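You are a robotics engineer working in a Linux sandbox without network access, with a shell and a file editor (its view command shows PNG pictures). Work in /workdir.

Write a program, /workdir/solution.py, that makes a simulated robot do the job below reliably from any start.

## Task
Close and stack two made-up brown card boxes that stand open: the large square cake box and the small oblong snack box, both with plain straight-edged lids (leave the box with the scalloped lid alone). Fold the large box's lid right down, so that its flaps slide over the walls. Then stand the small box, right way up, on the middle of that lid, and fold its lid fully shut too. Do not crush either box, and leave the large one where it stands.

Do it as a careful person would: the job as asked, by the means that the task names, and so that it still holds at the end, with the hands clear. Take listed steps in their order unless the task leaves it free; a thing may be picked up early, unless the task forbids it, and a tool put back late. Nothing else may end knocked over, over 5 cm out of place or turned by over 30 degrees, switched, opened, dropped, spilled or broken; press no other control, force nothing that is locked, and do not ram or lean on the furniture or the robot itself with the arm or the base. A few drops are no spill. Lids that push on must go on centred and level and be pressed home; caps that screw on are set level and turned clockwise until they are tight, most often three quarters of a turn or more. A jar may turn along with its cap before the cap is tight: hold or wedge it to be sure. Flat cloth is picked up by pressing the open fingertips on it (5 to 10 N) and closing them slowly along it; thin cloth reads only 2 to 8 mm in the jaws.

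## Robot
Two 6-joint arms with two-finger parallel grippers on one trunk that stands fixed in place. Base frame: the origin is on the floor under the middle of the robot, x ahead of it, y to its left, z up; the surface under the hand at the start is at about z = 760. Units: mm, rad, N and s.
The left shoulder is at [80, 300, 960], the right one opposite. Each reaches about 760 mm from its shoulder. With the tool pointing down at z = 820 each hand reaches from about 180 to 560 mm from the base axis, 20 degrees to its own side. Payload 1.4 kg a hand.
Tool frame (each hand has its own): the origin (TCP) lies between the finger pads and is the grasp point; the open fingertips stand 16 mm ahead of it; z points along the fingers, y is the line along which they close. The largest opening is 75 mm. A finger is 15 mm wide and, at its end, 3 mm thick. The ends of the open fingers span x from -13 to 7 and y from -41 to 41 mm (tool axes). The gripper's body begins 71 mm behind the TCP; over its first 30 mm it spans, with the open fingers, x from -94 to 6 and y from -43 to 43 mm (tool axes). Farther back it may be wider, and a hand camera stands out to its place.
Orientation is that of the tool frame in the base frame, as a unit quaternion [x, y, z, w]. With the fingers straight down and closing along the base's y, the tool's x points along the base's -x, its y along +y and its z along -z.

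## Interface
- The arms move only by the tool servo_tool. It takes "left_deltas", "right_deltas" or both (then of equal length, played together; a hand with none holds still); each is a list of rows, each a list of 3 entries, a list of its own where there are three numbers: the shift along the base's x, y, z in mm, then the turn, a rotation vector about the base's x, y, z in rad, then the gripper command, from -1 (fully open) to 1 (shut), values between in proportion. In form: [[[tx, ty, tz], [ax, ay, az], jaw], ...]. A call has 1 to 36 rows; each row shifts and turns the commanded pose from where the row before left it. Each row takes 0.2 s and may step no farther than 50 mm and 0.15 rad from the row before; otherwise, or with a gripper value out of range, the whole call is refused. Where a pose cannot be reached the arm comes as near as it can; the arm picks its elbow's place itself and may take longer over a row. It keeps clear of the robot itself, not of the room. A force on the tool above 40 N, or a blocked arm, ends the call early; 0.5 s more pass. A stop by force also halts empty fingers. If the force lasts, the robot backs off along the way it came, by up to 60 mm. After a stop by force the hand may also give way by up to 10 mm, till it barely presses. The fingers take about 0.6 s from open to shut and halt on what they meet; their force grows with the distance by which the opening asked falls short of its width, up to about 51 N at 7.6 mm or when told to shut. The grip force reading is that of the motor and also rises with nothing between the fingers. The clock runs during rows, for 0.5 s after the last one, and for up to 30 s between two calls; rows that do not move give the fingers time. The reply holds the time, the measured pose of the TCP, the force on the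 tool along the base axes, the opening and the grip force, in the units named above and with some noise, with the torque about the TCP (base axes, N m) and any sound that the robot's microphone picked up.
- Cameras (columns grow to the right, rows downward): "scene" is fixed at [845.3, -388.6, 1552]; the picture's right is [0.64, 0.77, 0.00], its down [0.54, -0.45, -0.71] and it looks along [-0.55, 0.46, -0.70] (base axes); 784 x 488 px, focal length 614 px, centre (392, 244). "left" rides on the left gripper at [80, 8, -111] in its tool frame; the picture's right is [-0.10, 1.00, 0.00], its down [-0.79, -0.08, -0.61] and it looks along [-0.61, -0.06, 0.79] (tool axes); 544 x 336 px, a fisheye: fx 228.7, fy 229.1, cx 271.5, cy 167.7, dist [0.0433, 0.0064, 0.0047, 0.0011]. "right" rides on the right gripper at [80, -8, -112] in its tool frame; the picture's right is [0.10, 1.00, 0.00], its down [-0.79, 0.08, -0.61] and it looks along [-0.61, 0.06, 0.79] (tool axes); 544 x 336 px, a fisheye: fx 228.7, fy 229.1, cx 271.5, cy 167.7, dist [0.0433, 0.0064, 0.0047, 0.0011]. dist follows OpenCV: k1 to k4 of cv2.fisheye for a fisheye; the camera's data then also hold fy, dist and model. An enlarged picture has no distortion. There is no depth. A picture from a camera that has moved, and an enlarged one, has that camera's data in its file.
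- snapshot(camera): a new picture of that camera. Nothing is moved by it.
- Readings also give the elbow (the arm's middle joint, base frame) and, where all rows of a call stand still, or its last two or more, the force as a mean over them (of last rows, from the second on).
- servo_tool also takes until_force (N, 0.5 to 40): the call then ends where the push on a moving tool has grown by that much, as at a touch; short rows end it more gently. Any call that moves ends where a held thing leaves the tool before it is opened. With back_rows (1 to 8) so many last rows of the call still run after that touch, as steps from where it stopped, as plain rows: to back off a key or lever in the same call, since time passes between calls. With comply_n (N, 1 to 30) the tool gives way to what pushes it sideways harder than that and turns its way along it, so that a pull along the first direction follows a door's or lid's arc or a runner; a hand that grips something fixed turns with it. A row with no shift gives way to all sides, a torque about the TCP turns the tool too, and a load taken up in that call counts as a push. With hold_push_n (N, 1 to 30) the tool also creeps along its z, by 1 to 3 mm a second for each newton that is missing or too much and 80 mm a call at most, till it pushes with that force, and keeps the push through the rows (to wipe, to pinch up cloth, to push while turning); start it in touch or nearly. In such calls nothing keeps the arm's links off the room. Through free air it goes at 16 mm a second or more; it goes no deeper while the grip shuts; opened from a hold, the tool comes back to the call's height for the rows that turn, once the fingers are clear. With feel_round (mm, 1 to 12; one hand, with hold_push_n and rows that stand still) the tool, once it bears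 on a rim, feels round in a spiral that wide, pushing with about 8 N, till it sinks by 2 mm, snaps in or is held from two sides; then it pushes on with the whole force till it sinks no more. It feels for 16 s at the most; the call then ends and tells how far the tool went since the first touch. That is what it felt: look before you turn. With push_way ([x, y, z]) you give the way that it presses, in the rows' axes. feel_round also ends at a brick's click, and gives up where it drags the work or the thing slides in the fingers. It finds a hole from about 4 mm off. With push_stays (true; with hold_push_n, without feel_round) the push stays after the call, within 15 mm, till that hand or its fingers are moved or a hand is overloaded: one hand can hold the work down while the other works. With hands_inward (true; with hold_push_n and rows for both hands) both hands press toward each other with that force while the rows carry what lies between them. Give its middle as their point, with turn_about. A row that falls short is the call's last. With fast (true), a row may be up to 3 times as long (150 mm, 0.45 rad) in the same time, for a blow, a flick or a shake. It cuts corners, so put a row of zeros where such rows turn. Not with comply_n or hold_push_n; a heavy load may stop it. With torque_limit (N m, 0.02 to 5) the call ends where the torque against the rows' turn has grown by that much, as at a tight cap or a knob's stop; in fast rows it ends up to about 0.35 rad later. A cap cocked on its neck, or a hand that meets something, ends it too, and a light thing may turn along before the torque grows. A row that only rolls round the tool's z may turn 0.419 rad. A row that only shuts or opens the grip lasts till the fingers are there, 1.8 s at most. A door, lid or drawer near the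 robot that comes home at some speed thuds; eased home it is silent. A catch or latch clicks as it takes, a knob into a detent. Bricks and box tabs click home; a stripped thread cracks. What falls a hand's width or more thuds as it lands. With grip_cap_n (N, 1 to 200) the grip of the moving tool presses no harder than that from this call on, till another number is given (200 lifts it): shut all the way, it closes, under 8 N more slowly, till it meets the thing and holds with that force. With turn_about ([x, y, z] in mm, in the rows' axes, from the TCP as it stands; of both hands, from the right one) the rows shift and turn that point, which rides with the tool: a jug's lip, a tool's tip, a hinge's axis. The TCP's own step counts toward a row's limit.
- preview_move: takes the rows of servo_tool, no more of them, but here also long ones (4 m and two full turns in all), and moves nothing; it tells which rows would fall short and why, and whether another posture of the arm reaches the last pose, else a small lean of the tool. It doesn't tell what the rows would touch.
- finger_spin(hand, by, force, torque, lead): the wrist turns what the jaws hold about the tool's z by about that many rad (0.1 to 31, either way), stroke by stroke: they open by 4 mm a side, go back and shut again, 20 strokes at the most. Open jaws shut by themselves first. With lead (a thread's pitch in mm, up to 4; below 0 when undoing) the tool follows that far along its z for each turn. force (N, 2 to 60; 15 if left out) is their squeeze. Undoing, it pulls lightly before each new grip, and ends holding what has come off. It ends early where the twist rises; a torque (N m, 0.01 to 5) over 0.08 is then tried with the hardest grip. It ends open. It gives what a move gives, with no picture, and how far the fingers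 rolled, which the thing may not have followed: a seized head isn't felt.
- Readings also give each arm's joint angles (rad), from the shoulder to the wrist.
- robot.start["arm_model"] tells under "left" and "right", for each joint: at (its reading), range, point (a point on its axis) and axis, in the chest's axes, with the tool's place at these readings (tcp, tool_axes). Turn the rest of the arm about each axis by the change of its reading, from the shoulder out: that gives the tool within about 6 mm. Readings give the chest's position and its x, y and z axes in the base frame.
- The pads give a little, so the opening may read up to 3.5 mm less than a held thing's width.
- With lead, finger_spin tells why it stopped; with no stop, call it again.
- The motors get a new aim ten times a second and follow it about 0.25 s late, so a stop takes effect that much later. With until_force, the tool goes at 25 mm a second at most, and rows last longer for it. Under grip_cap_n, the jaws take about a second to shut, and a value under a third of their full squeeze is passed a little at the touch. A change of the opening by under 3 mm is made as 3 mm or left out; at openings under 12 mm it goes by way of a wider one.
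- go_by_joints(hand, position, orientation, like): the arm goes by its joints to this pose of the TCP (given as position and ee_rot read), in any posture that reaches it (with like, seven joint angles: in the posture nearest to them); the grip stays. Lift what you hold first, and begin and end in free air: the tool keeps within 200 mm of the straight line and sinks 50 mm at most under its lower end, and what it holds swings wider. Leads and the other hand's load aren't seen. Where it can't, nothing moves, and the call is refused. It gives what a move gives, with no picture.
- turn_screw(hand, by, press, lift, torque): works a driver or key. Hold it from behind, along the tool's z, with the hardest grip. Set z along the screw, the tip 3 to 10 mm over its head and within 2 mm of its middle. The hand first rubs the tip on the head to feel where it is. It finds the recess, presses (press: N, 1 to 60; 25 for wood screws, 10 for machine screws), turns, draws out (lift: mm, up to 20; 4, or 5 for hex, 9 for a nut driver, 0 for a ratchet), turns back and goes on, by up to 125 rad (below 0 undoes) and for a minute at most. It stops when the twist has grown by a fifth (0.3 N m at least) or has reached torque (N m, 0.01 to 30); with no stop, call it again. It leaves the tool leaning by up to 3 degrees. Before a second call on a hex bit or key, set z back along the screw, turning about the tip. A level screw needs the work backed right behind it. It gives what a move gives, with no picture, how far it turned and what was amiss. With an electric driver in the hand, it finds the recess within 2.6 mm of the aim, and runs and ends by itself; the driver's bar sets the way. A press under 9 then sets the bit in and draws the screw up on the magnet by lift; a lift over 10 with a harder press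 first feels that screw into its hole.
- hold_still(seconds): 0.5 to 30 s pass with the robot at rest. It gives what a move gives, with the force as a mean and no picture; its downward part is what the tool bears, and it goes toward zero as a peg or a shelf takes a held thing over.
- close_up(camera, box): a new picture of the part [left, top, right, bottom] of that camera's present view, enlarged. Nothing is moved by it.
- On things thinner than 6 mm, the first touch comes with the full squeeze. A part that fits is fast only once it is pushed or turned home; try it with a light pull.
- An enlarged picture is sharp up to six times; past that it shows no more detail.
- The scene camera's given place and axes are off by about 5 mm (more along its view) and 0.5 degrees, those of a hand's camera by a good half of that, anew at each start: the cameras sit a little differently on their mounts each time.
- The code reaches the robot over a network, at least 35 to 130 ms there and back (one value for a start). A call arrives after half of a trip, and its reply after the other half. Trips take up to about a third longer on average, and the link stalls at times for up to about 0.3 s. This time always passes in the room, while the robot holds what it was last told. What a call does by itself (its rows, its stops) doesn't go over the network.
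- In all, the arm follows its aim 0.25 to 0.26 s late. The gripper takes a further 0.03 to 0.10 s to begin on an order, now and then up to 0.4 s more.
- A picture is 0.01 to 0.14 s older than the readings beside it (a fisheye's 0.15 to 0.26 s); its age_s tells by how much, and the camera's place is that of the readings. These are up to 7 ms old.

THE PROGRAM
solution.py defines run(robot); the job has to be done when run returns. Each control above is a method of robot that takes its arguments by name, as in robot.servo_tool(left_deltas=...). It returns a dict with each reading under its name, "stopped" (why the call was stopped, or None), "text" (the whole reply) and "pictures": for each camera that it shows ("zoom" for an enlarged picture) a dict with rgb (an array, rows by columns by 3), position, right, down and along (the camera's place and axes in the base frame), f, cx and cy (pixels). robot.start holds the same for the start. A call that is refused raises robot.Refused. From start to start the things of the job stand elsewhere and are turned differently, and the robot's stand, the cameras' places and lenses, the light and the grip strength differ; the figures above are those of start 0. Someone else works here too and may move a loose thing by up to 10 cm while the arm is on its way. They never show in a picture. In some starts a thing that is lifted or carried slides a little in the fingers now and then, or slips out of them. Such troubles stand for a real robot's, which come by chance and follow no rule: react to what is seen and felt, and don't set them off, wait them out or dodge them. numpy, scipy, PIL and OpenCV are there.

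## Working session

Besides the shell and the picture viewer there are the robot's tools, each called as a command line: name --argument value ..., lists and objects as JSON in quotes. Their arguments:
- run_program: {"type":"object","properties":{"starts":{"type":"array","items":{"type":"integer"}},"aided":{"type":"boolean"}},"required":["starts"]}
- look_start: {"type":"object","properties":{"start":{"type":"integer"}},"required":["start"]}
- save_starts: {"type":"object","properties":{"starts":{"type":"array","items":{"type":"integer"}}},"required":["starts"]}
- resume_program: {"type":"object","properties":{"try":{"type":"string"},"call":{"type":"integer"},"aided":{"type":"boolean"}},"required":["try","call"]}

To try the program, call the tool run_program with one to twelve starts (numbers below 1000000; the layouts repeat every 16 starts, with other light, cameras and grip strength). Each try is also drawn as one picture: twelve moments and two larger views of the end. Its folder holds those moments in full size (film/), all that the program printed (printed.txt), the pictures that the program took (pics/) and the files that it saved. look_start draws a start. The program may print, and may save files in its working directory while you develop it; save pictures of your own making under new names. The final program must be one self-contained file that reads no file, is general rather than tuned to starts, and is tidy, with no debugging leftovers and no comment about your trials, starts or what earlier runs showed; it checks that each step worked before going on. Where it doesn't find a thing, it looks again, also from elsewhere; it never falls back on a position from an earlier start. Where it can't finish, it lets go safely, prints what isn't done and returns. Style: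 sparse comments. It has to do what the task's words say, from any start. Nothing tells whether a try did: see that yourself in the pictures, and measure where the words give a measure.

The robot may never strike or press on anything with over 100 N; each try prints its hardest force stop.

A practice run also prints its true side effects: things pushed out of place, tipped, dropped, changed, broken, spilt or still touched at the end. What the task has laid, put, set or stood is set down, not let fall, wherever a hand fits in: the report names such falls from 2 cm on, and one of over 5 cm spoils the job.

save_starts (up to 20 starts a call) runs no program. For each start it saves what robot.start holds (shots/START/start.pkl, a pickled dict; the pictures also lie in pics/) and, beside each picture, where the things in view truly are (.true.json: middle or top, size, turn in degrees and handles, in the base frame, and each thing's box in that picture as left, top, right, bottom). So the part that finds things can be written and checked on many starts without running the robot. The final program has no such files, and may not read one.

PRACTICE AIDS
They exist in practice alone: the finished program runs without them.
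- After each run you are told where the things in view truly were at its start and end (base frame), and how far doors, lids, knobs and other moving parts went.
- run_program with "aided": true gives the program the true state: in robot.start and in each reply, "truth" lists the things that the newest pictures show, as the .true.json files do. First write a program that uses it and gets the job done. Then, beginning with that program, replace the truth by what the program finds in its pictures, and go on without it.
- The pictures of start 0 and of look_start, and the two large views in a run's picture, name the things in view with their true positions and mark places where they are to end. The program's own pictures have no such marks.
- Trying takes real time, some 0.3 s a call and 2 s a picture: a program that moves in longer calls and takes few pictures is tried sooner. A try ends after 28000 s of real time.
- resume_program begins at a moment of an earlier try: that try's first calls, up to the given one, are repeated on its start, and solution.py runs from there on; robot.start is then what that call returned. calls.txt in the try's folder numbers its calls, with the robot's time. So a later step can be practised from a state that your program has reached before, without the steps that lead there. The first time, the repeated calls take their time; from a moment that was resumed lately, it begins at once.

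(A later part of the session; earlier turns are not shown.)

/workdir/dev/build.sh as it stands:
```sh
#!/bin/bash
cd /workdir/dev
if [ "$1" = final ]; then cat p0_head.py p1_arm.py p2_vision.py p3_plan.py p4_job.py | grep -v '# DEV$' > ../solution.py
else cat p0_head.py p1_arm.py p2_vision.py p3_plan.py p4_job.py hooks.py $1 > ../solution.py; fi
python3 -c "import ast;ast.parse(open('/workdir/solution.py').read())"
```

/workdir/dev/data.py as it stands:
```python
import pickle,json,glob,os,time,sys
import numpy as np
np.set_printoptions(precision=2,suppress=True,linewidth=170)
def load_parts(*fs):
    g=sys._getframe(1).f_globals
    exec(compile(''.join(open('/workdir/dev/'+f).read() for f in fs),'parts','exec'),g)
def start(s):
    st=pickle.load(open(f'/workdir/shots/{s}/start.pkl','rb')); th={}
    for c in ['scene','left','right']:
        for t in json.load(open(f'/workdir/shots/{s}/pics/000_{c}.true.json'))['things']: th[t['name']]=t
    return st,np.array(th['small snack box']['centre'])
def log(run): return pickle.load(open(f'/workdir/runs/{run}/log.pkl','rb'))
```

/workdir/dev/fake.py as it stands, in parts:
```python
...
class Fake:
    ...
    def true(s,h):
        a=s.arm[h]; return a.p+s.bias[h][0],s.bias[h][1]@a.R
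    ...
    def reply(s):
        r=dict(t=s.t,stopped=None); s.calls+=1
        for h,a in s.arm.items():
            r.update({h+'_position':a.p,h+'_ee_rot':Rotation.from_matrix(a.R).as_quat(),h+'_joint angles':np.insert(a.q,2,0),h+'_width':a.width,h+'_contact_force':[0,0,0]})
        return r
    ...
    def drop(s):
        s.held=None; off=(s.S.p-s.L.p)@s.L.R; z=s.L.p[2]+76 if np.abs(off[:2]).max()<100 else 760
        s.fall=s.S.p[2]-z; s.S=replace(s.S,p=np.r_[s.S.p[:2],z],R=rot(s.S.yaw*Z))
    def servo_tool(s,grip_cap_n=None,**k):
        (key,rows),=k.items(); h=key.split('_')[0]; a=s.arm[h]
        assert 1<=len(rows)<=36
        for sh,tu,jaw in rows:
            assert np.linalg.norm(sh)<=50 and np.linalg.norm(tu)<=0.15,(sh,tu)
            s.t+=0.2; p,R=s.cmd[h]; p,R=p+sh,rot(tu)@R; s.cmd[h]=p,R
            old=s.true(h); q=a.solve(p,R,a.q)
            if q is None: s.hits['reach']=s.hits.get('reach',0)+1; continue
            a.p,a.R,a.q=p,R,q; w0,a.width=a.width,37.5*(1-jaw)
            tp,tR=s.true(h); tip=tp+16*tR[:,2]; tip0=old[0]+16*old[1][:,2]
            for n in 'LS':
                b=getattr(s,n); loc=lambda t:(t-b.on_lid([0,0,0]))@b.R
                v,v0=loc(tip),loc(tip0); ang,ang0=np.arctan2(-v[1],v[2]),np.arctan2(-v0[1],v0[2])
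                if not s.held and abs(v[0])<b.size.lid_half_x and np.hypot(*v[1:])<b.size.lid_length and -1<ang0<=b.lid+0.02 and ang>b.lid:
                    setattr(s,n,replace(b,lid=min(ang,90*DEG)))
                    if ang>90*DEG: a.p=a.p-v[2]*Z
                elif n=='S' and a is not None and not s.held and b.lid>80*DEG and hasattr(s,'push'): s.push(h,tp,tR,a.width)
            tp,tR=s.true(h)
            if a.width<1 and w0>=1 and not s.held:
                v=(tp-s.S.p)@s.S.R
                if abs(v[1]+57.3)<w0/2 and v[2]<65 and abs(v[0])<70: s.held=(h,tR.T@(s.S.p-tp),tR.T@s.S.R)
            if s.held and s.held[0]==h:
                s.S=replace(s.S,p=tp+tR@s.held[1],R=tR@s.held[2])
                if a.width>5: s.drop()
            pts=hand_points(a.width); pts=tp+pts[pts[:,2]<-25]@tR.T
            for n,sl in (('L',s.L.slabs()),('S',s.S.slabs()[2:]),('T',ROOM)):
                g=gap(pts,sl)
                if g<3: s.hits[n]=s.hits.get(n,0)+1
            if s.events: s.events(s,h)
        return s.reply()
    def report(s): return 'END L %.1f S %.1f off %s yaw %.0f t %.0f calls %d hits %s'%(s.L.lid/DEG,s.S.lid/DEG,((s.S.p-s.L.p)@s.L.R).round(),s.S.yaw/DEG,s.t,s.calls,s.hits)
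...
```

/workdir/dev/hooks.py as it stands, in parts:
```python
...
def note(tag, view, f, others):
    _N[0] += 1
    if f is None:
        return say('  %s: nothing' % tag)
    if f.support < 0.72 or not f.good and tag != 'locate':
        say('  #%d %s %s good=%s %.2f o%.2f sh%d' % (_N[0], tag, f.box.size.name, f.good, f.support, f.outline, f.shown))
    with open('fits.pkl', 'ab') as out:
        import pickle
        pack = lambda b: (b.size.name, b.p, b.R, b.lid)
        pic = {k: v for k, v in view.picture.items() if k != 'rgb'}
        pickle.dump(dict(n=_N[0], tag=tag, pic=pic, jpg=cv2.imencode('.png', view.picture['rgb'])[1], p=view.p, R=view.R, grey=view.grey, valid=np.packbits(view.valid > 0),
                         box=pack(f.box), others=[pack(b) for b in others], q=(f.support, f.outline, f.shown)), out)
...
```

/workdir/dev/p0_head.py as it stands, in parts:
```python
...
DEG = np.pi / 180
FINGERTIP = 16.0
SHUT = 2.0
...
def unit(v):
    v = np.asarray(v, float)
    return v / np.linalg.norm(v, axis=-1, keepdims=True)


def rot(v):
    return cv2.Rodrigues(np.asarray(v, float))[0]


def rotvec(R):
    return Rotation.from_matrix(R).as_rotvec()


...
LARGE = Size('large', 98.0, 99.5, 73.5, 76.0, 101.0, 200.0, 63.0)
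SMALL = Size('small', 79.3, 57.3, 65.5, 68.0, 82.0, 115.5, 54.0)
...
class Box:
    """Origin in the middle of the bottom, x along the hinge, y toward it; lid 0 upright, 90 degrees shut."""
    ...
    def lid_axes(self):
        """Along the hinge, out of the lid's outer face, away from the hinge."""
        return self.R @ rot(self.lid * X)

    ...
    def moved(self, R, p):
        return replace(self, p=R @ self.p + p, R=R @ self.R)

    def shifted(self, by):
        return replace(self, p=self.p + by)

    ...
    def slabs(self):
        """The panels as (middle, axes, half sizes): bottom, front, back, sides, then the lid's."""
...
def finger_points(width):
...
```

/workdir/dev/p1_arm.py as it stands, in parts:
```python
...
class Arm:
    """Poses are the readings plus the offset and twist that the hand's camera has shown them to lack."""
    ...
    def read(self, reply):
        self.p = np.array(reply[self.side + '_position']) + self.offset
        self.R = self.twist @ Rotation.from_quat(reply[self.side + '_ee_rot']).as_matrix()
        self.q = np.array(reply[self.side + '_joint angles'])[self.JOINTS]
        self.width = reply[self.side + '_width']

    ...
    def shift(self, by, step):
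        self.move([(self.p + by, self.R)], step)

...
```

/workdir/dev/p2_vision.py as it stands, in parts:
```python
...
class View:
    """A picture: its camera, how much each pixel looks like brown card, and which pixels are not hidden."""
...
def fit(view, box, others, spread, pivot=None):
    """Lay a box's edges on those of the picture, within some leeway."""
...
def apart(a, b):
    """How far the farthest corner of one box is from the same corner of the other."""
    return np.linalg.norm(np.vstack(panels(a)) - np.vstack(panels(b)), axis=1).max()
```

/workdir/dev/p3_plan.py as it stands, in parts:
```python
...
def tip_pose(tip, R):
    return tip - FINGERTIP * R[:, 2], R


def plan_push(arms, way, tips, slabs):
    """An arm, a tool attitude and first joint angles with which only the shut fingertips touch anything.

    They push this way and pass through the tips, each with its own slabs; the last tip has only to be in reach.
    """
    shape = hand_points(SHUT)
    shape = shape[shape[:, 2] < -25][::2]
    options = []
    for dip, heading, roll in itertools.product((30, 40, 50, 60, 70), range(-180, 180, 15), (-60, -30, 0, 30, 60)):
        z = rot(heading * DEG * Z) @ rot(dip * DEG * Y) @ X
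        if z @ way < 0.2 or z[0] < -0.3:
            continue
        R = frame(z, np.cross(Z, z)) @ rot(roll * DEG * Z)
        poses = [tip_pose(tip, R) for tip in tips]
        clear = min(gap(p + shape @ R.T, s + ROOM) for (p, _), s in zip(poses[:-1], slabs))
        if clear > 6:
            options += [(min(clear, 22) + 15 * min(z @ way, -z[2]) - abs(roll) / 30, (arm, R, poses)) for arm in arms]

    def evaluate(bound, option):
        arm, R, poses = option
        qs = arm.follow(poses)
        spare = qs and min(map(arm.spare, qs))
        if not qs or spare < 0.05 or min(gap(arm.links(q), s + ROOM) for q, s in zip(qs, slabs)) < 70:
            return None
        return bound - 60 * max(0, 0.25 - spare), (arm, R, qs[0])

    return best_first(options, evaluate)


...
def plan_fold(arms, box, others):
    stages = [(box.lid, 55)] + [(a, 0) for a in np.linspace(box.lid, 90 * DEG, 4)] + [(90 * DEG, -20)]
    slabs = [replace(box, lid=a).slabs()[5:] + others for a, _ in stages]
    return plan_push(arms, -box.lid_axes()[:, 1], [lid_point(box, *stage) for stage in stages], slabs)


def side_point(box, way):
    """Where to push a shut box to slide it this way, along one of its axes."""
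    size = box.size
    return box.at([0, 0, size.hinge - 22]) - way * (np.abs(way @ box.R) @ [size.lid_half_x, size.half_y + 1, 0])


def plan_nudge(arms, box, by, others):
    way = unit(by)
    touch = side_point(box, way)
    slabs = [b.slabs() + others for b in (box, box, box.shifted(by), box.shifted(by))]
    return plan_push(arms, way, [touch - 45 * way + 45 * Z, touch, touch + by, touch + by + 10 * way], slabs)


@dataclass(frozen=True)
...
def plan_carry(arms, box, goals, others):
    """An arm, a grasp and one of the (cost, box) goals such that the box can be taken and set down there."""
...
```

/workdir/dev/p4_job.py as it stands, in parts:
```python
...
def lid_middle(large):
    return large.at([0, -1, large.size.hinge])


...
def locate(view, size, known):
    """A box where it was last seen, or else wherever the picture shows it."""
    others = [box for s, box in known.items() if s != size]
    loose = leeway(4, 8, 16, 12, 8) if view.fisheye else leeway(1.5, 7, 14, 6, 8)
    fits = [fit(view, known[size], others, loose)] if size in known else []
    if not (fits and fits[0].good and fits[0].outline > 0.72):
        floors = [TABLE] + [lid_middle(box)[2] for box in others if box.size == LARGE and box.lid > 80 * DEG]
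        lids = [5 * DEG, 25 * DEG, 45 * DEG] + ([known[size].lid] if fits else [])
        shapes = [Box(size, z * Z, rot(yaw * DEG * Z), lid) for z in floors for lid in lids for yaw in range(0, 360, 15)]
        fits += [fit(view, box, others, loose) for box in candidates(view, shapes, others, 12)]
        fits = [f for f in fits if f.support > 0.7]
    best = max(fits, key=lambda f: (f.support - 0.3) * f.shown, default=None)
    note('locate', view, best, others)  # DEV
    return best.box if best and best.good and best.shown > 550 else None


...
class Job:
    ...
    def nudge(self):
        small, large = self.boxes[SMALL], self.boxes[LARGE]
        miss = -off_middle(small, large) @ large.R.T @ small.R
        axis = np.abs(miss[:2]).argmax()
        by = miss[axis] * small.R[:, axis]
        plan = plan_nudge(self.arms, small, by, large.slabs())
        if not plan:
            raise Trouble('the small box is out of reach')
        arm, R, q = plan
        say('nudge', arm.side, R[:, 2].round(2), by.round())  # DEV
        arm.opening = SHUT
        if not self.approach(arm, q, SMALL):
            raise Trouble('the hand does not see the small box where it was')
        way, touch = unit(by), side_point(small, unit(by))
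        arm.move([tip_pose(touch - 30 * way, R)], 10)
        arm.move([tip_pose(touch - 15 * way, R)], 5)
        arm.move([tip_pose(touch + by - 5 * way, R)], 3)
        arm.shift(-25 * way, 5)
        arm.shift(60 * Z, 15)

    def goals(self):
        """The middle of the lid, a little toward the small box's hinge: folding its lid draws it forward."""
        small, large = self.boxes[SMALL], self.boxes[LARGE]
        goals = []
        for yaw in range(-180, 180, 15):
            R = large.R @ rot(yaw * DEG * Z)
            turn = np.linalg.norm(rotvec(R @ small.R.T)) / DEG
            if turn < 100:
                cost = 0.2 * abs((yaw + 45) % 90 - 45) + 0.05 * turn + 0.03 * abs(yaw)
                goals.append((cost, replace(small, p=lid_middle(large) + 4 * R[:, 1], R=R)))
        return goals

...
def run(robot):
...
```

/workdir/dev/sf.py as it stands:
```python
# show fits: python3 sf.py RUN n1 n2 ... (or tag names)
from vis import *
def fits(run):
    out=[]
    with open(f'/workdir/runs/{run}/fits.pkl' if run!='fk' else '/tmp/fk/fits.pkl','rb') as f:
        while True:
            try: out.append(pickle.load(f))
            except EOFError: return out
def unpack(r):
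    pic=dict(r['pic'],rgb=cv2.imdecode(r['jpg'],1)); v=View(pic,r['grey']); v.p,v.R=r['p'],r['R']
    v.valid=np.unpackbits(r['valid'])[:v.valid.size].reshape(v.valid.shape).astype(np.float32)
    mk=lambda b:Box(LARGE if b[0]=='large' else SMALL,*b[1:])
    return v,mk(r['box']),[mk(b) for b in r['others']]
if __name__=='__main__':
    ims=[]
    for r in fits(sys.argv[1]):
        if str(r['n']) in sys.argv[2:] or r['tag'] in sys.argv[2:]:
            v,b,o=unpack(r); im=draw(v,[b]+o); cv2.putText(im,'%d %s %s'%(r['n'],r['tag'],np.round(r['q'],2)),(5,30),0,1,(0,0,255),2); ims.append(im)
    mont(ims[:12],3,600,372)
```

```bash
cd /workdir/dev && sed -i 's/if z @ way < 0.2 or/if z @ way < 0.35 or/' p3_plan.py && ./build.sh && python3 - <<'EOF'
f=open('/workdir/dev/fake.py').read()
f=f.replace("            if s.events: s.events(s,h)\n","            if s.events and s.events(s,h)=='stop': return dict(s.reply(),stopped='left the tool')\n")
open('/workdir/dev/fake.py','w').write(f)
EOF
cat > ev.py <<'EOF'
from fake import *
import io,contextlib
def once(fn):
    st={}
    def ev(s,h):
        if not st:
            r=fn(s,h)
            if r: st[0]=1
            return r
    return ev
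def move(d,yaw,dist=260):
    def fn(s,h):
        if s.L.lid>1.5 and h=='right' and np.linalg.norm(s.arm[h].p-s.S.p)<dist:
            s.S=replace(s.S,p=s.S.p+[*d,0],R=rot(yaw*DEG*Z)); return True
    return once(fn)
def slide(s,h):
    if s.held and s.S.p[2]>830:
        tp,tR=s.true(h); T=rot(8*DEG*Y); S=s.S.moved(T,tp-T@tp-[0,0,6]); s.S=S; s.held=(h,tR.T@(S.p-tp),tR.T@S.R); return True
def dropat(z,y=1e9):
    def fn(s,h):
        if s.held and s.S.p[2]>z and s.S.p[1]-s.L.p[1]<y: s.drop(); return 'stop'
    return once(fn)
def forcestop(y):
    def fn(s,h):
        if s.held and s.S.p[2]>840 and s.S.p[1]-s.L.p[1]<y: return 'stop'
    return once(fn)
def shove(d):
    def fn(s,h):
        if s.S.lid>1.55 and s.arm[h].p[2]>980: s.S=s.S.shifted(np.array([*d,0])); return True
    return once(fn)
def push(s,h,tp,tR,w):
    v=(tp+16*tR[:,2]-s.S.p)@s.S.R; pen=np.array([82,58.3])-np.abs(v[:2])
    if 0<v[2]<60 and pen.min()>0:
        i=pen.argmin(); s.S=s.S.shifted(-np.sign(v[i])*pen[i]*s.S.R[:,i])
cases=dict(move1=move((60,40),10),move2=move((-50,-30),-15),move3=move((20,80),0,200),move4=move((10,-60),0),slide=once(slide),drop1=dropat(770),drop2=dropat(830),drop3=dropat(830,50),f1=forcestop(200),f2=forcestop(40),
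  n1=shove((25,0)),n2=shove((-20,-22)),n3=shove((0,25)))
for name in sys.argv[2:]:
    f=Fake(int(sys.argv[1]),events=cases[name]); f.push=lambda *a:push(f,*a)
    o=io.StringIO()
    with contextlib.redirect_stdout(o): run(f)
    print(name,[l[:60] for l in o.getvalue().split('\n') if l.startswith(('Trou','Not','stack','nudge','The'))],f.report(),flush=True)
EOF
(timeout 560 python3 ev.py 0 move1 move2 move3 move4 slide drop1 drop2 > /tmp/a.txt 2>&1 &  timeout 560 python3 ev.py 0 drop3 f1 f2 n1 n2 n3 > /tmp/b.txt 2>&1; wait); cat /tmp/a.txt /tmp/b.txt
```

```text
move1 ['stack right 0 28 45 14 yaw -0', 'Trouble: the small box has moved.', 'stack left 0 28 45 14 yaw -90', 'Trouble: the small lid is out of reach.', 'Trouble: the small lid is out of reach.', 'Trouble: the small lid is out of reach.', 'Trouble: the small lid is out of reach.', 'Trouble: the small lid is out of reach.', 'Not done: the small box is not shut.'] END L 90.0 S 14.0 off [ 3. -1. 76.] yaw -90 t 71 calls 56 hits {'S': 54}
move2 ['stack right 0 28 45 14 yaw -0', 'Trouble: the small box has moved.', 'stack right 0 20 55 14 yaw -0'] END L 90.0 S 90.0 off [ 0.  3. 76.] yaw -0 t 90 calls 65 hits {'S': 50}
move3 ['stack right 0 28 45 14 yaw -0', 'Trouble: the small box has moved.', 'stack left 0 28 45 14 yaw -90', 'Trouble: the small lid is out of reach.', 'Trouble: the small lid is out of reach.', 'Trouble: the small lid is out of reach.', 'Trouble: the small lid is out of reach.', 'Trouble: the small lid is out of reach.', 'Not done: the small box is not shut.'] END L 90.0 S 14.0 off [ 4. -1. 76.] yaw -90 t 73 calls 61 hits {'S': 47}
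move4 ['stack right 0 28 45 14 yaw -0', 'Trouble: the small box has moved.', 'Trouble: the small box is out of reach.', 'Trouble: the small box is out of reach.', 'Trouble: the small box is out of reach.', 'Trouble: the small box is out of reach.', 'Not done: the small box does not stand on the middle of the '] END L 90.0 S 14.0 off [-10. 180.  -1.] yaw 0 t 40 calls 30 hits {}
slide ['stack right 0 28 45 14 yaw -0'] END L 90.0 S 90.0 off [-0.  3. 76.] yaw -0 t 77 calls 61 hits {'S': 51}
drop1 ['stack right 0 28 45 14 yaw -0', 'Trouble: the right arm was stopped (left the tool).', 'stack right 0 28 45 14 yaw -0'] END L 90.0 S 90.0 off [-0.  3. 76.] yaw -0 t 100 calls 80 hits {'S': 62}
drop2 ['stack right 0 28 45 14 yaw -0', 'Trouble: the right arm was stopped (left the tool).', 'stack right 0 28 45 14 yaw -0'] END L 90.0 S 90.0 off [-0.  3. 76.] yaw 0 t 100 calls 81 hits {'S': 67}
drop3 ['stack right 0 28 45 14 yaw -0', 'Trouble: the right arm was stopped (left the tool).', 'stack right 0 28 45 14 yaw 0'] END L 90.0 S 90.0 off [ 0.  3. 76.] yaw -0 t 97 calls 82 hits {'S': 58}
f1 ['stack right 0 28 45 14 yaw -0', 'Trouble: the right arm was stopped (left the tool).', 'stack right 0 28 45 14 yaw -0'] END L 90.0 S 90.0 off [-0.  3. 76.] yaw -0 t 108 calls 82 hits {'S': 104}
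f2 ['stack right 0 28 45 14 yaw -0', 'Trouble: the right arm was stopped (left the tool).', 'stack right 0 28 55 14 yaw -0'] END L 90.0 S 90.0 off [-0.  3. 76.] yaw -0 t 101 calls 82 hits {'S': 70}
n1 ['stack right 0 28 45 14 yaw -0', 'Trouble: the small box is out of reach.', 'Trouble: the small box is out of reach.', 'Trouble: the small box is out of reach.', 'Trouble: the small box is out of reach.', 'Trouble: the small box is out of reach.', 'Not done: the small box is off the middle.'] END L 90.0 S 90.0 off [25.  3. 76.] yaw -0 t 77 calls 66 hits {'S': 50}
n2 ['stack right 0 28 45 14 yaw -0', 'nudge right [ 0.64 0  -0.77] [21 -0 -0]', 'nudge right [ 0.38 0.66 -0.64] [ 0 18 0]'] END L 90.0 S 90.0 off [-5. -6. 76.] yaw -0 t 106 calls 81 hits {'S': 50}
n3 ['stack right 0 28 45 14 yaw -0', 'nudge left [ 0  -0.77 -0.64] [ -0 -29  0]'] END L 90.0 S 90.0 off [-0.  6. 76.] yaw -0 t 96 calls 71 hits {'S': 50}
```

```bash
cd /workdir/dev && cat t4.py | head -30; cat > t7.py <<'EOF'
from fake import *
st,c=start(0)
class R_: start=st
arms=[Arm(R_,'right'),Arm(R_,'left')]
for cx,cy in ((400,40),(550,40),(400,190),(550,190),(500,140)):
    L=Box(LARGE,np.array([cx+20,cy-240,761.]),np.eye(3),90*DEG)
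    row=[]
    for yaw in range(-105,120,15):
        S=Box(SMALL,lid_middle(L),rot(yaw*DEG*Z),14*DEG); t=time.time()
        p=plan_fold(arms,S,L.slabs()); row.append('%d%s'%(yaw,p[0].side[0] if p else '-'))
    print(cx,cy,' '.join(row),'%.1fs'%(time.time()-t))
EOF
timeout 500 python3 t7.py
```

```text
from vis import *
load_parts('p4_job.py')
import vis
for k,v in list(globals().items()): setattr(vis,k,v) if not k.startswith('__') else None
for s in range(16):
    st,c=start(s); arms=[Arm(FakeRobot(st),h) for h in ('right','left')]
    L,S=Box(LARGE,c+[20,-240,2],np.eye(3),34.4*DEG),Box(SMALL,c,np.eye(3),14*DEG)
    job=Job(FakeRobot(st)); t=time.time()
    a=plan_fold(arms,L,S.slabs()); L=replace(L,lid=90*DEG); job.boxes={LARGE:L,SMALL:S}
    b=plan_carry(arms,S,job.goals(),L.slabs()); d=plan_fold(arms,b[2],L.slabs())
    print(s,c[:2],a[0].side,a[1][:,2],'|',b[0].side,b[1].along,b[1].depth,round(b[1].pitch/DEG),round(b[1].lean/DEG),round(b[2].yaw/DEG),'|',d[0].side,d[1][:,2],'%.1f'%(time.time()-t))
400 40 -105- -90- -75- -60l -45l -30l -15l 0l 15l 30r 45r 60r 75r 90r 105r 0.3s
550 40 -105- -90- -75- -60- -45- -30- -15l 0r 15r 30r 45r 60r 75r 90r 105r 0.2s
400 190 -105- -90- -75- -60l -45l -30l -15l 0l 15l 30l 45l 60l 75l 90r 105r 0.2s
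550 190 -105- -90- -75- -60- -45- -30l -15l 0l 15l 30l 45l 60r 75r 90r 105r 0.2s
500 140 -105- -90- -75- -60- -45l -30l -15l 0l 15l 30l 45r 60r 75r 90r 105r 0.3s
```

```bash
cd /workdir/dev && cat > t7.py <<'EOF'
from fake import *
st,c=start(0)
class R_: start=st
arms=[Arm(R_,'right'),Arm(R_,'left')]
job=Job.__new__(Job); job.arms=arms
for n in map(int,sys.argv[1:]):
    c=start(n)[1]*1.0
    L=Box(LARGE,c+[20,-240,1],np.eye(3),90*DEG); S0=Box(SMALL,c,np.eye(3),14*DEG)
    job.boxes={LARGE:L,SMALL:S0}
    goals=[g for g in job.goals() if plan_fold(arms,g[1],L.slabs())]
    print(n,c[:2],[round(g.yaw/DEG) for _,g in goals]); t=time.time()
    for dx in (-80,-40,0,40,80):
        row=[]
        for dy in (80,40,0,-40,-70):
            if np.hypot(dx,dy)>105: row.append('  .   '); continue
            S=S0.shifted(np.array([dx,dy,0])); p=plan_carry(arms,S,goals,L.slabs())
            if p: row.append('%s%3d  '%(p[0].side[0],round(p[2].yaw/DEG)))
            else:
                p=plan_carry(arms,S,[(0,S0)],L.slabs()); row.append('relay'+p[0].side[0] if p else '----  ')
        print('  %4d'%dx,' '.join(row))
    print('%.0fs'%(time.time()-t),flush=True)
EOF
python3 - <<'EOF'
import sys; sys.path.insert(0,'/workdir/dev')
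from data import *
print([(n,tuple(int(v) for v in start(n)[1][:2])) for n in range(16)])
EOF
(timeout 560 python3 t7.py 0 4 > /tmp/a.txt 2>&1 &  timeout 560 python3 t7.py 6 13 > /tmp/b.txt 2>&1; wait); cat /tmp/a.txt /tmp/b.txt
```

```text
[(0, (500, 140)), (1, (500, 190)), (2, (450, 90)), (3, (450, 40)), (4, (550, 140)), (5, (500, 90)), (6, (550, 40)), (7, (550, 90)), (8, (550, 40)), (9, (450, 190)), (10, (450, 140)), (11, (400, 90)), (12, (500, 40)), (13, (500, 40)), (14, (400, 90)), (15, (450, 90))]
0 [500. 140.] [-45, -30, -15, 0, 15, 30, 45, 60, 75, 90]
   -80   .    r  0   r  0   r  0     .   
   -40 r  0   r  0   r  0   ----   ----  
     0 l-15   r  0   r  0   ----   ----  
    40 l-15   l-15   r  0   ----   ----  
    80   .    l-15   r  0   ----     .   
6s
4 [550. 140.] [-30, -15, 0, 15, 30, 45, 60, 75, 90]
   -80   .    r  0   r  0   r  0     .   
   -40 l-15   r  0   r  0   ----   ----  
     0 l-15   l-15   r  0   ----   ----  
    40 l-15   l-15   r  0   ----   ----  
    80   .    l-15   l-15   ----     .   
11s
6 [550.  40.] [-15, 0, 15, 30, 45, 60, 75, 90]
   -80   .    r  0   r  0   r  0     .   
   -40 r  0   r  0   r  0   ----   ----  
     0 r  0   r  0   r  0   ----   ----  
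    40 r  0   r  0   r  0   ----   ----  
    80   .    r  0   r  0   ----     .   
5s
13 [500.  40.] [-30, -15, 0, 15, 30, 45, 60, 75, 90]
   -80   .    r  0   r  0   r  0     .   
   -40 r  0   r  0   r  0   ----   ----  
     0 r  0   r  0   r  0   ----   ----  
    40 r  0   r  0   r  0   ----   ----  
    80   .    r  0   r  0   ----     .   
5s
```

```bash
cd /workdir/dev && python3 - <<'EOF'
p=open('p3_plan.py').read()
p=p.replace("def plan_push(arms, way, tips, slabs):","def plan_push(arms, way, facing, tips, slabs):").replace("if z @ way < 0.35 or","if z @ way < facing or")
p=p.replace("plan_push(arms, -box.lid_axes()[:, 1], [","plan_push(arms, -box.lid_axes()[:, 1], 0.35, [")
p=p.replace("return plan_push(arms, way, [touch - 45 * way + 45 * Z, touch, touch + by, touch + by + 10 * way], slabs)",
 "tips = [touch - 45 * way + 45 * Z, touch - 10 * way, touch + by - 10 * way, touch + by + 5 * way]\n    return plan_push(arms, way, -0.3, tips, slabs)")
open('p3_plan.py','w').write(p)
p=open('p4_job.py').read()
p=p.replace("""        way, touch = unit(by), side_point(small, unit(by))
        arm.move([tip_pose(touch - 30 * way, R)], 10)
        arm.move([tip_pose(touch - 15 * way, R)], 5)
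        arm.move([tip_pose(touch + by - 5 * way, R)], 3)
""","""        way = unit(by)
        finger = (finger_points(SHUT) - FINGERTIP * Z) @ R.T
        touch = side_point(small, way) - way * (finger[finger[:, 2] < 22] @ way).max()
        for place, step in (touch - 25 * way, 10), (touch - 10 * way, 5), (touch + by, 3):
            arm.move([tip_pose(place, R)], step)
""")
p=p.replace("""            turn = np.linalg.norm(rotvec(R @ small.R.T)) / DEG
            if turn < 100:
                cost = 0.2 * abs((yaw + 45) % 90 - 45) + 0.05 * turn + 0.03 * abs(yaw)
                goals.append((cost, replace(small, p=lid_middle(large) + 4 * R[:, 1], R=R)))
""","""            goal = replace(small, p=lid_middle(large) + 4 * R[:, 1], R=R)
            turn = np.linalg.norm(rotvec(R @ small.R.T)) / DEG
            if turn < 100 and plan_fold(self.arms, goal, large.slabs()):
                goals.append((0.2 * abs((yaw + 45) % 90 - 45) + 0.05 * turn + 0.03 * abs(yaw), goal))
""")
open('p4_job.py','w').write(p)
EOF
./build.sh; sed -i 's/v=(tp+16\*tR\[:,2\]-s.S.p)@s.S.R; pen=np.array(\[82,58.3\])-np.abs(v\[:2\])/V=(tp+finger_points(2)@tR.T-s.S.p)@s.S.R; P=np.array([82,58.3])-np.abs(V[:,:2]); k=np.where(V[:,2]<60,P.min(1),-9).argmax(); v,pen=V[k],P[k]/' ev.py
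(timeout 560 python3 ev.py 0 move1 move3 n1 > /tmp/a.txt 2>&1 &  timeout 560 python3 ev.py 6 n1 n2 n3 > /tmp/b.txt 2>&1; wait); cat /tmp/a.txt /tmp/b.txt
```

```text
move1 ['stack right 0 28 45 14 yaw -0', 'Trouble: the small box has moved.', 'stack left 0 20 55 14 yaw -15'] END L 90.0 S 90.0 off [ 1.  3. 76.] yaw -15 t 99 calls 66 hits {'S': 55}
move3 ['stack right 0 28 45 14 yaw -0', 'Trouble: the small box has moved.', 'stack left 0 20 55 14 yaw -15'] END L 90.0 S 90.0 off [ 1.  2. 76.] yaw -15 t 101 calls 72 hits {'S': 57}
n1 ['stack right 0 28 45 14 yaw -0', 'Trouble: the small box is out of reach.', 'Trouble: the small box is out of reach.', 'Trouble: the small box is out of reach.', 'Trouble: the small box is out of reach.', 'Trouble: the small box is out of reach.', 'Not done: the small box is off the middle.'] END L 90.0 S 90.0 off [25.  3. 76.] yaw -0 t 77 calls 66 hits {'S': 50}
n1 ['stack right 0 28 45 14 yaw -0', 'Trouble: the small box is out of reach.', 'Trouble: the small box is out of reach.', 'Trouble: the small box is out of reach.', 'Trouble: the small box is out of reach.', 'Trouble: the small box is out of reach.', 'Not done: the small box is off the middle.'] END L 90.0 S 90.0 off [25.  3. 76.] yaw -0 t 79 calls 67 hits {'S': 47}
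n2 ['stack right 0 28 45 14 yaw -0', 'nudge right [ 0.38 0.66 -0.64] [-0 17 0]', 'nudge right [ 0.64 0  -0.77] [21 0 -1]', 'nudge right [ 0.64 0  -0.77] [32 -0 -0]', 'nudge right [ 0.66 -0.38 -0.64] [32 -0 0]', 'Trouble: the hand does not see the small box where it was.', 'nudge right [ 0.66 -0.38 -0.64] [32 -0 0]', 'Trouble: the hand does not see the small box where it was.', 'Not done: the small box is off the middle.'] END L 90.0 S 90.0 off [30. -3. 76.] yaw -0 t 158 calls 125 hits {'S': 47}
n3 ['stack right 0 28 45 14 yaw -0', 'nudge left [ 0.38 -0.66 -0.64] [ -0 -30 -0]'] END L 90.0 S 90.0 off [ 0. -1. 76.] yaw -0 t 97 calls 72 hits {'S': 47}
```

```bash
cd /workdir/dev && cat > ev2.py <<'EOF'
import sys
names=sys.argv[2:]; sys.argv=sys.argv[:2]
exec(open('/workdir/dev/ev.py').read())
if os.path.exists('fits.pkl'): os.remove('fits.pkl')
for name in names:
    f=Fake(int(sys.argv[1]),events=cases[name]); f.push=lambda *a:push(f,*a)
    import fake; fake.truth_text=lambda r: 'TRUE %s'%((f.S.p-f.L.p).round())
    run(f); print(f.report())
EOF
timeout 500 python3 ev2.py 6 n2 | tail -32
```

```text
state L [ 563 -195 761] -0 88.5 S [-21 -1  0] 0 89.2 t2 TRUE [-20.  -3.  76.]
nudge right [ 0.64 0  -0.77] [21 0 -1]
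  bias [ 4 11 -1] [-2.3 -0.1 0.1]
state L [ 563 -194 761] -0 88.1 S [-32 -0  0] -0 88.9 t1 TRUE [-1. -3. 76.]
nudge right [ 0.64 0  -0.77] [32 -0 -0]
  bias [-27 10 -4] [-1.3 -0.6 0.2]
  #50 locate small good=True 0.69 o0.94 sh843
  #52 zoom small good=True 0.65 o0.92 sh833
state L [ 564 -195 761] -0 88.3 S [-32 -0  0] -0 85.4 t2 TRUE [30. -3. 76.]
fold small right [ 0.33 -0.09 -0.94]
  #55 sight small good=True 0.67 o0.71 sh334
  bias [5 3 0] [ 1.2 -1.4 -0.1]
  tip over lid 5 3
  #57 locate small good=True 0.70 o0.95 sh838
  #59 zoom small good=True 0.64 o0.89 sh839
state L [ 563 -195 761] -0 87.7 S [-32  0  0] -0 85.3 t3 TRUE [30. -3. 76.]
nudge right [ 0.66 -0.38 -0.64] [32 -0 0]
  #61 locate small good=True 0.70 o0.96 sh846
  #62 sight small good=False 0.51 o0.51 sh674
Trouble: the hand does not see the small box where it was.
  #66 locate small good=True 0.70 o0.95 sh848
  #68 zoom small good=True 0.65 o0.89 sh839
state L [ 563 -195 761] -0 88.0 S [-32  0  0] -0 85.0 t3 TRUE [30. -3. 76.]
nudge right [ 0.66 -0.38 -0.64] [32 -0 0]
  #70 locate small good=True 0.71 o0.94 sh846
  #71 sight small good=False 0.51 o0.51 sh672
Trouble: the hand does not see the small box where it was.
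  #75 locate small good=True 0.71 o0.94 sh847
  #77 zoom small good=True 0.65 o0.89 sh839
state L [ 563 -195 761] -0 87.8 S [-32 -0  0] -0 85.3 t2 TRUE [30. -3. 76.]
Not done: the small box is off the middle.
END L 90.0 S 90.0 off [30. -3. 76.] yaw -0 t 158 calls 125 hits {'S': 47}
```

```bash
cd /workdir/dev && python3 - <<'EOF'
from sf import *
for r in fits('fk')[-42:-25]: print(r['n'],r['tag'],r['box'][0],r['box'][1].round(),np.round(r['q'],2))
EOF
```

```text
36 locate small [ 541. -198.  839.] [  0.91   0.75 738.12]
37 zoom large [ 565. -194.  757.] [   0.94    0.94 1379.65]
38 zoom small [ 542. -197.  838.] [  0.91   0.75 720.79]
39 locate large [ 564. -194.  759.] [   0.99    0.99 1261.58]
40 locate small [ 541. -198.  839.] [  0.94   0.75 629.77]
41 sight small [ 538. -204.  837.] [  0.88   0.96 555.58]
42 locate large [ 564. -194.  759.] [   0.9     0.88 1456.39]
43 locate small [ 530. -198.  839.] [  0.77   0.94 840.67]
44 zoom large [ 564. -193.  758.] [   0.83    0.8  1274.88]
45 zoom small [ 531. -196.  836.] [  0.73   0.96 722.86]
46 locate large [ 564. -194.  759.] [   0.87    0.84 1180.55]
47 locate small [ 531. -198.  840.] [  0.77   0.95 698.01]
48 sight small [ 557. -205.  839.] [  0.88   0.93 445.41]
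49 locate large [ 564. -194.  759.] [   0.87    0.85 1300.9 ]
50 locate small [ 530. -198.  840.] [  0.69   0.94 843.98]
51 zoom large [ 564. -194.  758.] [   0.84    0.82 1275.46]
52 zoom small [ 530. -198.  841.] [  0.65   0.92 833.83]
```

```bash
cd /workdir/dev && python3 sf.py fk 38 43 45
```

```text
(no output)
```

View /workdir/v.png

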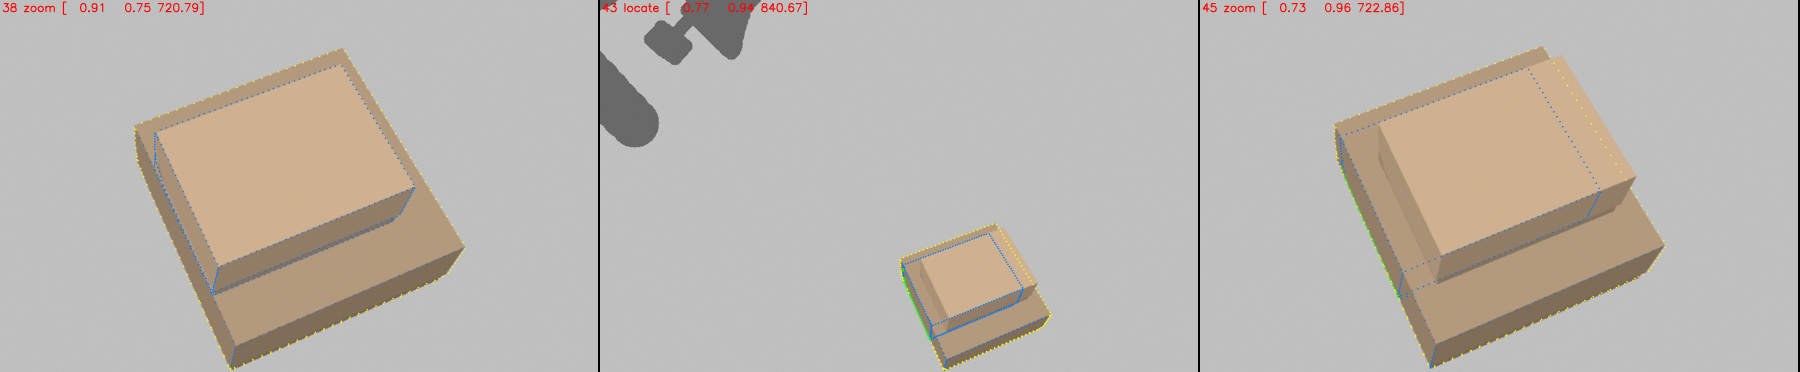

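```bash
cd /workdir/dev && ls ../runs/*/fits.pkl && cat > t8.py <<'EOF'
from sf import *
import glob
load_parts('p4_job.py')
import vis
for k,v in vars(vis).items():
    if not k.startswith('__'): globals()[k]=v
rng=np.random.default_rng(0)
for path in sorted(glob.glob('/workdir/runs/01[3-9]*/fits.pkl')):
    run=path.split('/')[3]; F=fits(run)
    loc=[r for r in F if r['tag']=='locate' and r['box'][0]=='small' and r['box'][1][2]>800]
    for r in [loc[0],loc[-1]] if loc else []:
        v,b,o=unpack(r); res=[]
        for d in ((0,0),(20,0),(-20,0),(0,20),(0,-20),(15,15),(-15,-15),(-15,15),(15,-15)):
            known={LARGE:o[0],SMALL:b.shifted(np.array([*d,0]))}
            g=locate(v,SMALL,known); res.append(-1 if g is None else int(apart(g,b)))
        print(run,r['n'],'lid %.0f'%(b.lid/DEG),np.round(r['q'],2),res,flush=True)
EOF
cat vis.py | head -20; timeout 550 python3 t8.py
```

```text
../runs/013_start13/fits.pkl
../runs/013_start24/fits.pkl
../runs/013_start6/fits.pkl
../runs/014_start13/fits.pkl
../runs/015_start13/fits.pkl
../runs/015_start17/fits.pkl
../runs/015_start4/fits.pkl
import sys; sys.path.insert(0,'/workdir'); sys.path.insert(0,'/workdir/dev')
from data import *
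from mont import mont
load_parts('p0_head.py','p1_arm.py','p2_vision.py','p3_plan.py')
class FakeRobot:
    def __init__(s,st): s.start=st
def tboxes(T,old=None):
    out=dict(old or {})
    for size in (LARGE,SMALL):
        n=size.name
        if n+' lid' in T:
            lid=T[n+' lid']; ax=unit(lid['axis'])
            R=frame(Z-(Z@ax)*ax,np.cross(Z,ax))
            b=Box(size,np.zeros(3),R,lid['now']*DEG)
            out[n]=replace(b,p=np.array(lid['pivot'])-b.on_lid([0,0,0]))
            if n in T and T[n].get('tilt',0)>1:
                c=np.array(T[n]['centre']); v=np.array(lid['pivot'])-c; loc=np.array([0,size.half_y,size.hinge])
                vv=R.T@v; a=np.arctan2(vv[2],vv[1])-np.arctan2(loc[2],loc[1])
                out[n]=Box(size,c,R@rot(a*X),lid['now']*DEG)
    return outTraceback (most recent call last):
  File "/workdir/dev/t8.py", line 15, in <module>
    g=locate(v,SMALL,known); res.append(-1 if g is None else int(apart(g,b)))
  File "parts", line 40, in locate
NameError: name 'note' is not defined. Did you mean: 'None'?
```

```bash
cd /workdir/dev && cat data.py && cat > t8.py <<'EOF'
import glob,pickle
from fake import *
def fits(run):
    out=[]
    with open(f'/workdir/runs/{run}/fits.pkl','rb') as f:
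        while True:
            try: out.append(pickle.load(f))
            except EOFError: return out
def unpack(r):
    pic=dict(r['pic'],rgb=cv2.imdecode(r['jpg'],1)); v=View(pic,r['grey']); v.p,v.R=r['p'],r['R']
    v.valid=np.unpackbits(r['valid'])[:v.valid.size].reshape(v.valid.shape).astype(np.float32)
    mk=lambda b:Box(LARGE if b[0]=='large' else SMALL,*b[1:])
    return v,mk(r['box']),[mk(b) for b in r['others']]
import fake; fake.note=lambda *a:None
if __name__=='__main__':
  for path in sorted(glob.glob('/workdir/runs/%s/fits.pkl'%sys.argv[1])):
    run=path.split('/')[3]; F=fits(run)
    loc=[r for r in F if r['tag']=='locate' and r['box'][0]=='small' and r['box'][1][2]>800]
    for r in [loc[0],loc[-1]] if loc else []:
        v,b,o=unpack(r); res=[]; t=time.time()
        for d in ((0,0),(20,0),(-20,0),(0,20),(0,-20),(15,15),(-15,-15),(-15,15),(15,-15)):
            known={LARGE:o[0],SMALL:b.shifted(np.array([*d,0]))}
            g=locate(v,SMALL,known); res.append(-1 if g is None else int(apart(g,b)))
        print(run,r['n'],'lid %.0f'%(b.lid/DEG),np.round(r['q'],2),res,'%.0fs'%(time.time()-t),flush=True)
EOF
timeout 550 python3 t8.py '01[3-9]*'
```

```text
import pickle,json,glob,os,time,sys
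import numpy as np
np.set_printoptions(precision=2,suppress=True,linewidth=170)
def load_parts(*fs):
    g=sys._getframe(1).f_globals
    exec(compile(''.join(open('/workdir/dev/'+f).read() for f in fs),'parts','exec'),g)
def start(s):
    st=pickle.load(open(f'/workdir/shots/{s}/start.pkl','rb')); th={}
    for c in ['scene','left','right']:
        for t in json.load(open(f'/workdir/shots/{s}/pics/000_{c}.true.json'))['things']: th[t['name']]=t
    return st,np.array(th['small snack box']['centre'])
def log(run): return pickle.load(open(f'/workdir/runs/{run}/log.pkl','rb'))
013_start13 20 lid 13 [526.01   0.85   0.82 981.88] [5, 9, 3, 6, 4, 10, 2, 3, 8] 1s
013_start13 79 lid 12 [519.89   0.86   0.81 965.78] [6, 10, 1, 7, 4, 11, 1, 3, 8] 1s
013_start24 20 lid 15 [476.38   0.87   0.79 877.12] [1, 1, 2, 1, 2, 1, 5, 2, 2] 1s
013_start24 27 lid 91 [468.23   0.78   0.83 906.76] [3, 2, 5, 3, 3, 3, 5, 5, 3] 1s
013_start6 20 lid 15 [ 546.17    0.85    0.84 1002.17] [1, 1, 1, 1, 1, 2, 2, 1, 2] 1s
013_start6 38 lid 91 [491.82   0.89   0.81 921.6 ] [1, 1, 1, 6, 0, 1, 1, 0, 1] 1s
014_start13 2 lid 14 [477.35   0.83   0.82 897.62] [7, 11, 4, 7, 6, 11, 4, 3, 9] 1s
014_start13 6 lid 14 [481.24   0.86   0.82 881.22] [6, 11, 2, 9, 4, 12, 3, 2, 9] 1s
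015_start13 23 lid 14 [  0.84   0.86 873.73] [6, 9, 4, 6, 4, 11, 3, 2, 9] 1s
015_start13 30 lid 90 [  0.9    0.95 638.26] [3, 8, 1, 4, 2, 8, 2, 0, 6] 1s
015_start17 23 lid 15 [  0.84   0.95 762.96] [1, 3, 5, 1, 2, 3, 5, 3, 1] 1s
015_start17 30 lid 91 [  0.8    0.96 643.65] [2, 6, 2, 6, 4, 6, 1, 3, 5] 0s
015_start4 23 lid 15 [  0.87   0.93 836.2 ] [0, 0, 3, 3, 0, 0, 0, 3, 2] 1s
015_start4 44 lid 90 [  0.86   0.93 881.77] [10, 11, 6, 9, 0, 10, 9, 8, 9] 1s
```

```bash
cd /workdir/dev && python3 - <<'EOF'
p=open('p4_job.py').read()
p=p.replace("""    if not (fits and fits[0].good and fits[0].outline > 0.72):
""","""    if fits and fits[0].support < 0.82:
        fits += [fit(view, known[size].shifted(20 * way), others, loose) for way in (X, -X, Y, -Y)]
        fits = [max(fits, key=lambda f: f.good * f.support)]
    if not (fits and fits[0].good and fits[0].outline > 0.72):
""")
p=p.replace("""        arm.shift(-25 * way, 5)
""","""        self.boxes[SMALL] = small.shifted(by)
        arm.shift(-25 * way, 5)
""")
open('p4_job.py','w').write(p)
EOF
./build.sh; (timeout 560 python3 ev.py 6 n2 > /tmp/a.txt 2>&1 &  timeout 550 python3 t8.py '015*' > /tmp/b.txt 2>&1; wait); cat /tmp/a.txt /tmp/b.txt
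cat > t9.py <<'EOF'
from fake import *
st,c=start(0)
class R_: start=st
arms=[Arm(R_,'right'),Arm(R_,'left')]
for cx,cy in ((400,40),(550,40),(450,190),(550,140),(500,90)):
    L=Box(LARGE,np.array([cx+20,cy-240,761.]),np.eye(3),90*DEG); row=[]
    for w in X,-X,Y,-Y:
        S=Box(SMALL,lid_middle(L)-20*w,np.eye(3),90*DEG)
        p=plan_nudge(arms,S,20*w,L.slabs()); row.append('%s %s'%(p[0].side[0],p[1][:,2]) if p else '-')
    print(cx,cy,row)
EOF
python3 t9.py
```

```text
n2 ['stack right 0 28 45 14 yaw -0', 'nudge right [ 0.64 0  -0.77] [21 0 -0]', 'nudge right [ 0.38 0.66 -0.64] [ 0 17 0]'] END L 90.0 S 90.0 off [-1. -2. 76.] yaw -0 t 106 calls 82 hits {'S': 47}
015_start13 23 lid 14 [  0.84   0.86 873.73] [6, 9, 4, 6, 4, 11, 3, 2, 9] 2s
015_start13 30 lid 90 [  0.9    0.95 638.26] [3, 8, 1, 4, 2, 8, 2, 0, 6] 1s
015_start17 23 lid 15 [  0.84   0.95 762.96] [1, 3, 5, 1, 2, 3, 5, 3, 1] 2s
015_start17 30 lid 91 [  0.8    0.96 643.65] [2, 7, 2, 6, 4, 5, 3, 5, 7] 9s
015_start4 23 lid 15 [  0.87   0.93 836.2 ] [0, 0, 3, 3, 0, 0, 0, 3, 2] 1s
015_start4 44 lid 90 [  0.86   0.93 881.77] [10, 11, 6, 9, 0, 10, 9, 8, 9] 1s
400 40 ['r [ 0.64  0.   -0.77]', 'r [ 0.24  0.24 -0.94]', 'r [ 0.38  0.66 -0.64]', 'l [ 0.   -0.64 -0.77]']
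550 40 ['r [ 0.64  0.   -0.77]', '-', 'r [ 0.38  0.66 -0.64]', 'l [ 0.38 -0.66 -0.64]']
450 190 ['r [ 0.64  0.   -0.77]', 'r [ 0.17  0.62 -0.77]', 'r [ 0.    0.64 -0.77]', 'l [ 0.   -0.64 -0.77]']
550 140 ['r [ 0.64  0.   -0.77]', '-', 'r [ 0.38  0.66 -0.64]', 'l [ 0.2  -0.74 -0.64]']
500 90 ['r [ 0.64  0.   -0.77]', '-', 'r [ 0.38  0.66 -0.64]', 'l [ 0.2  -0.74 -0.64]']
```

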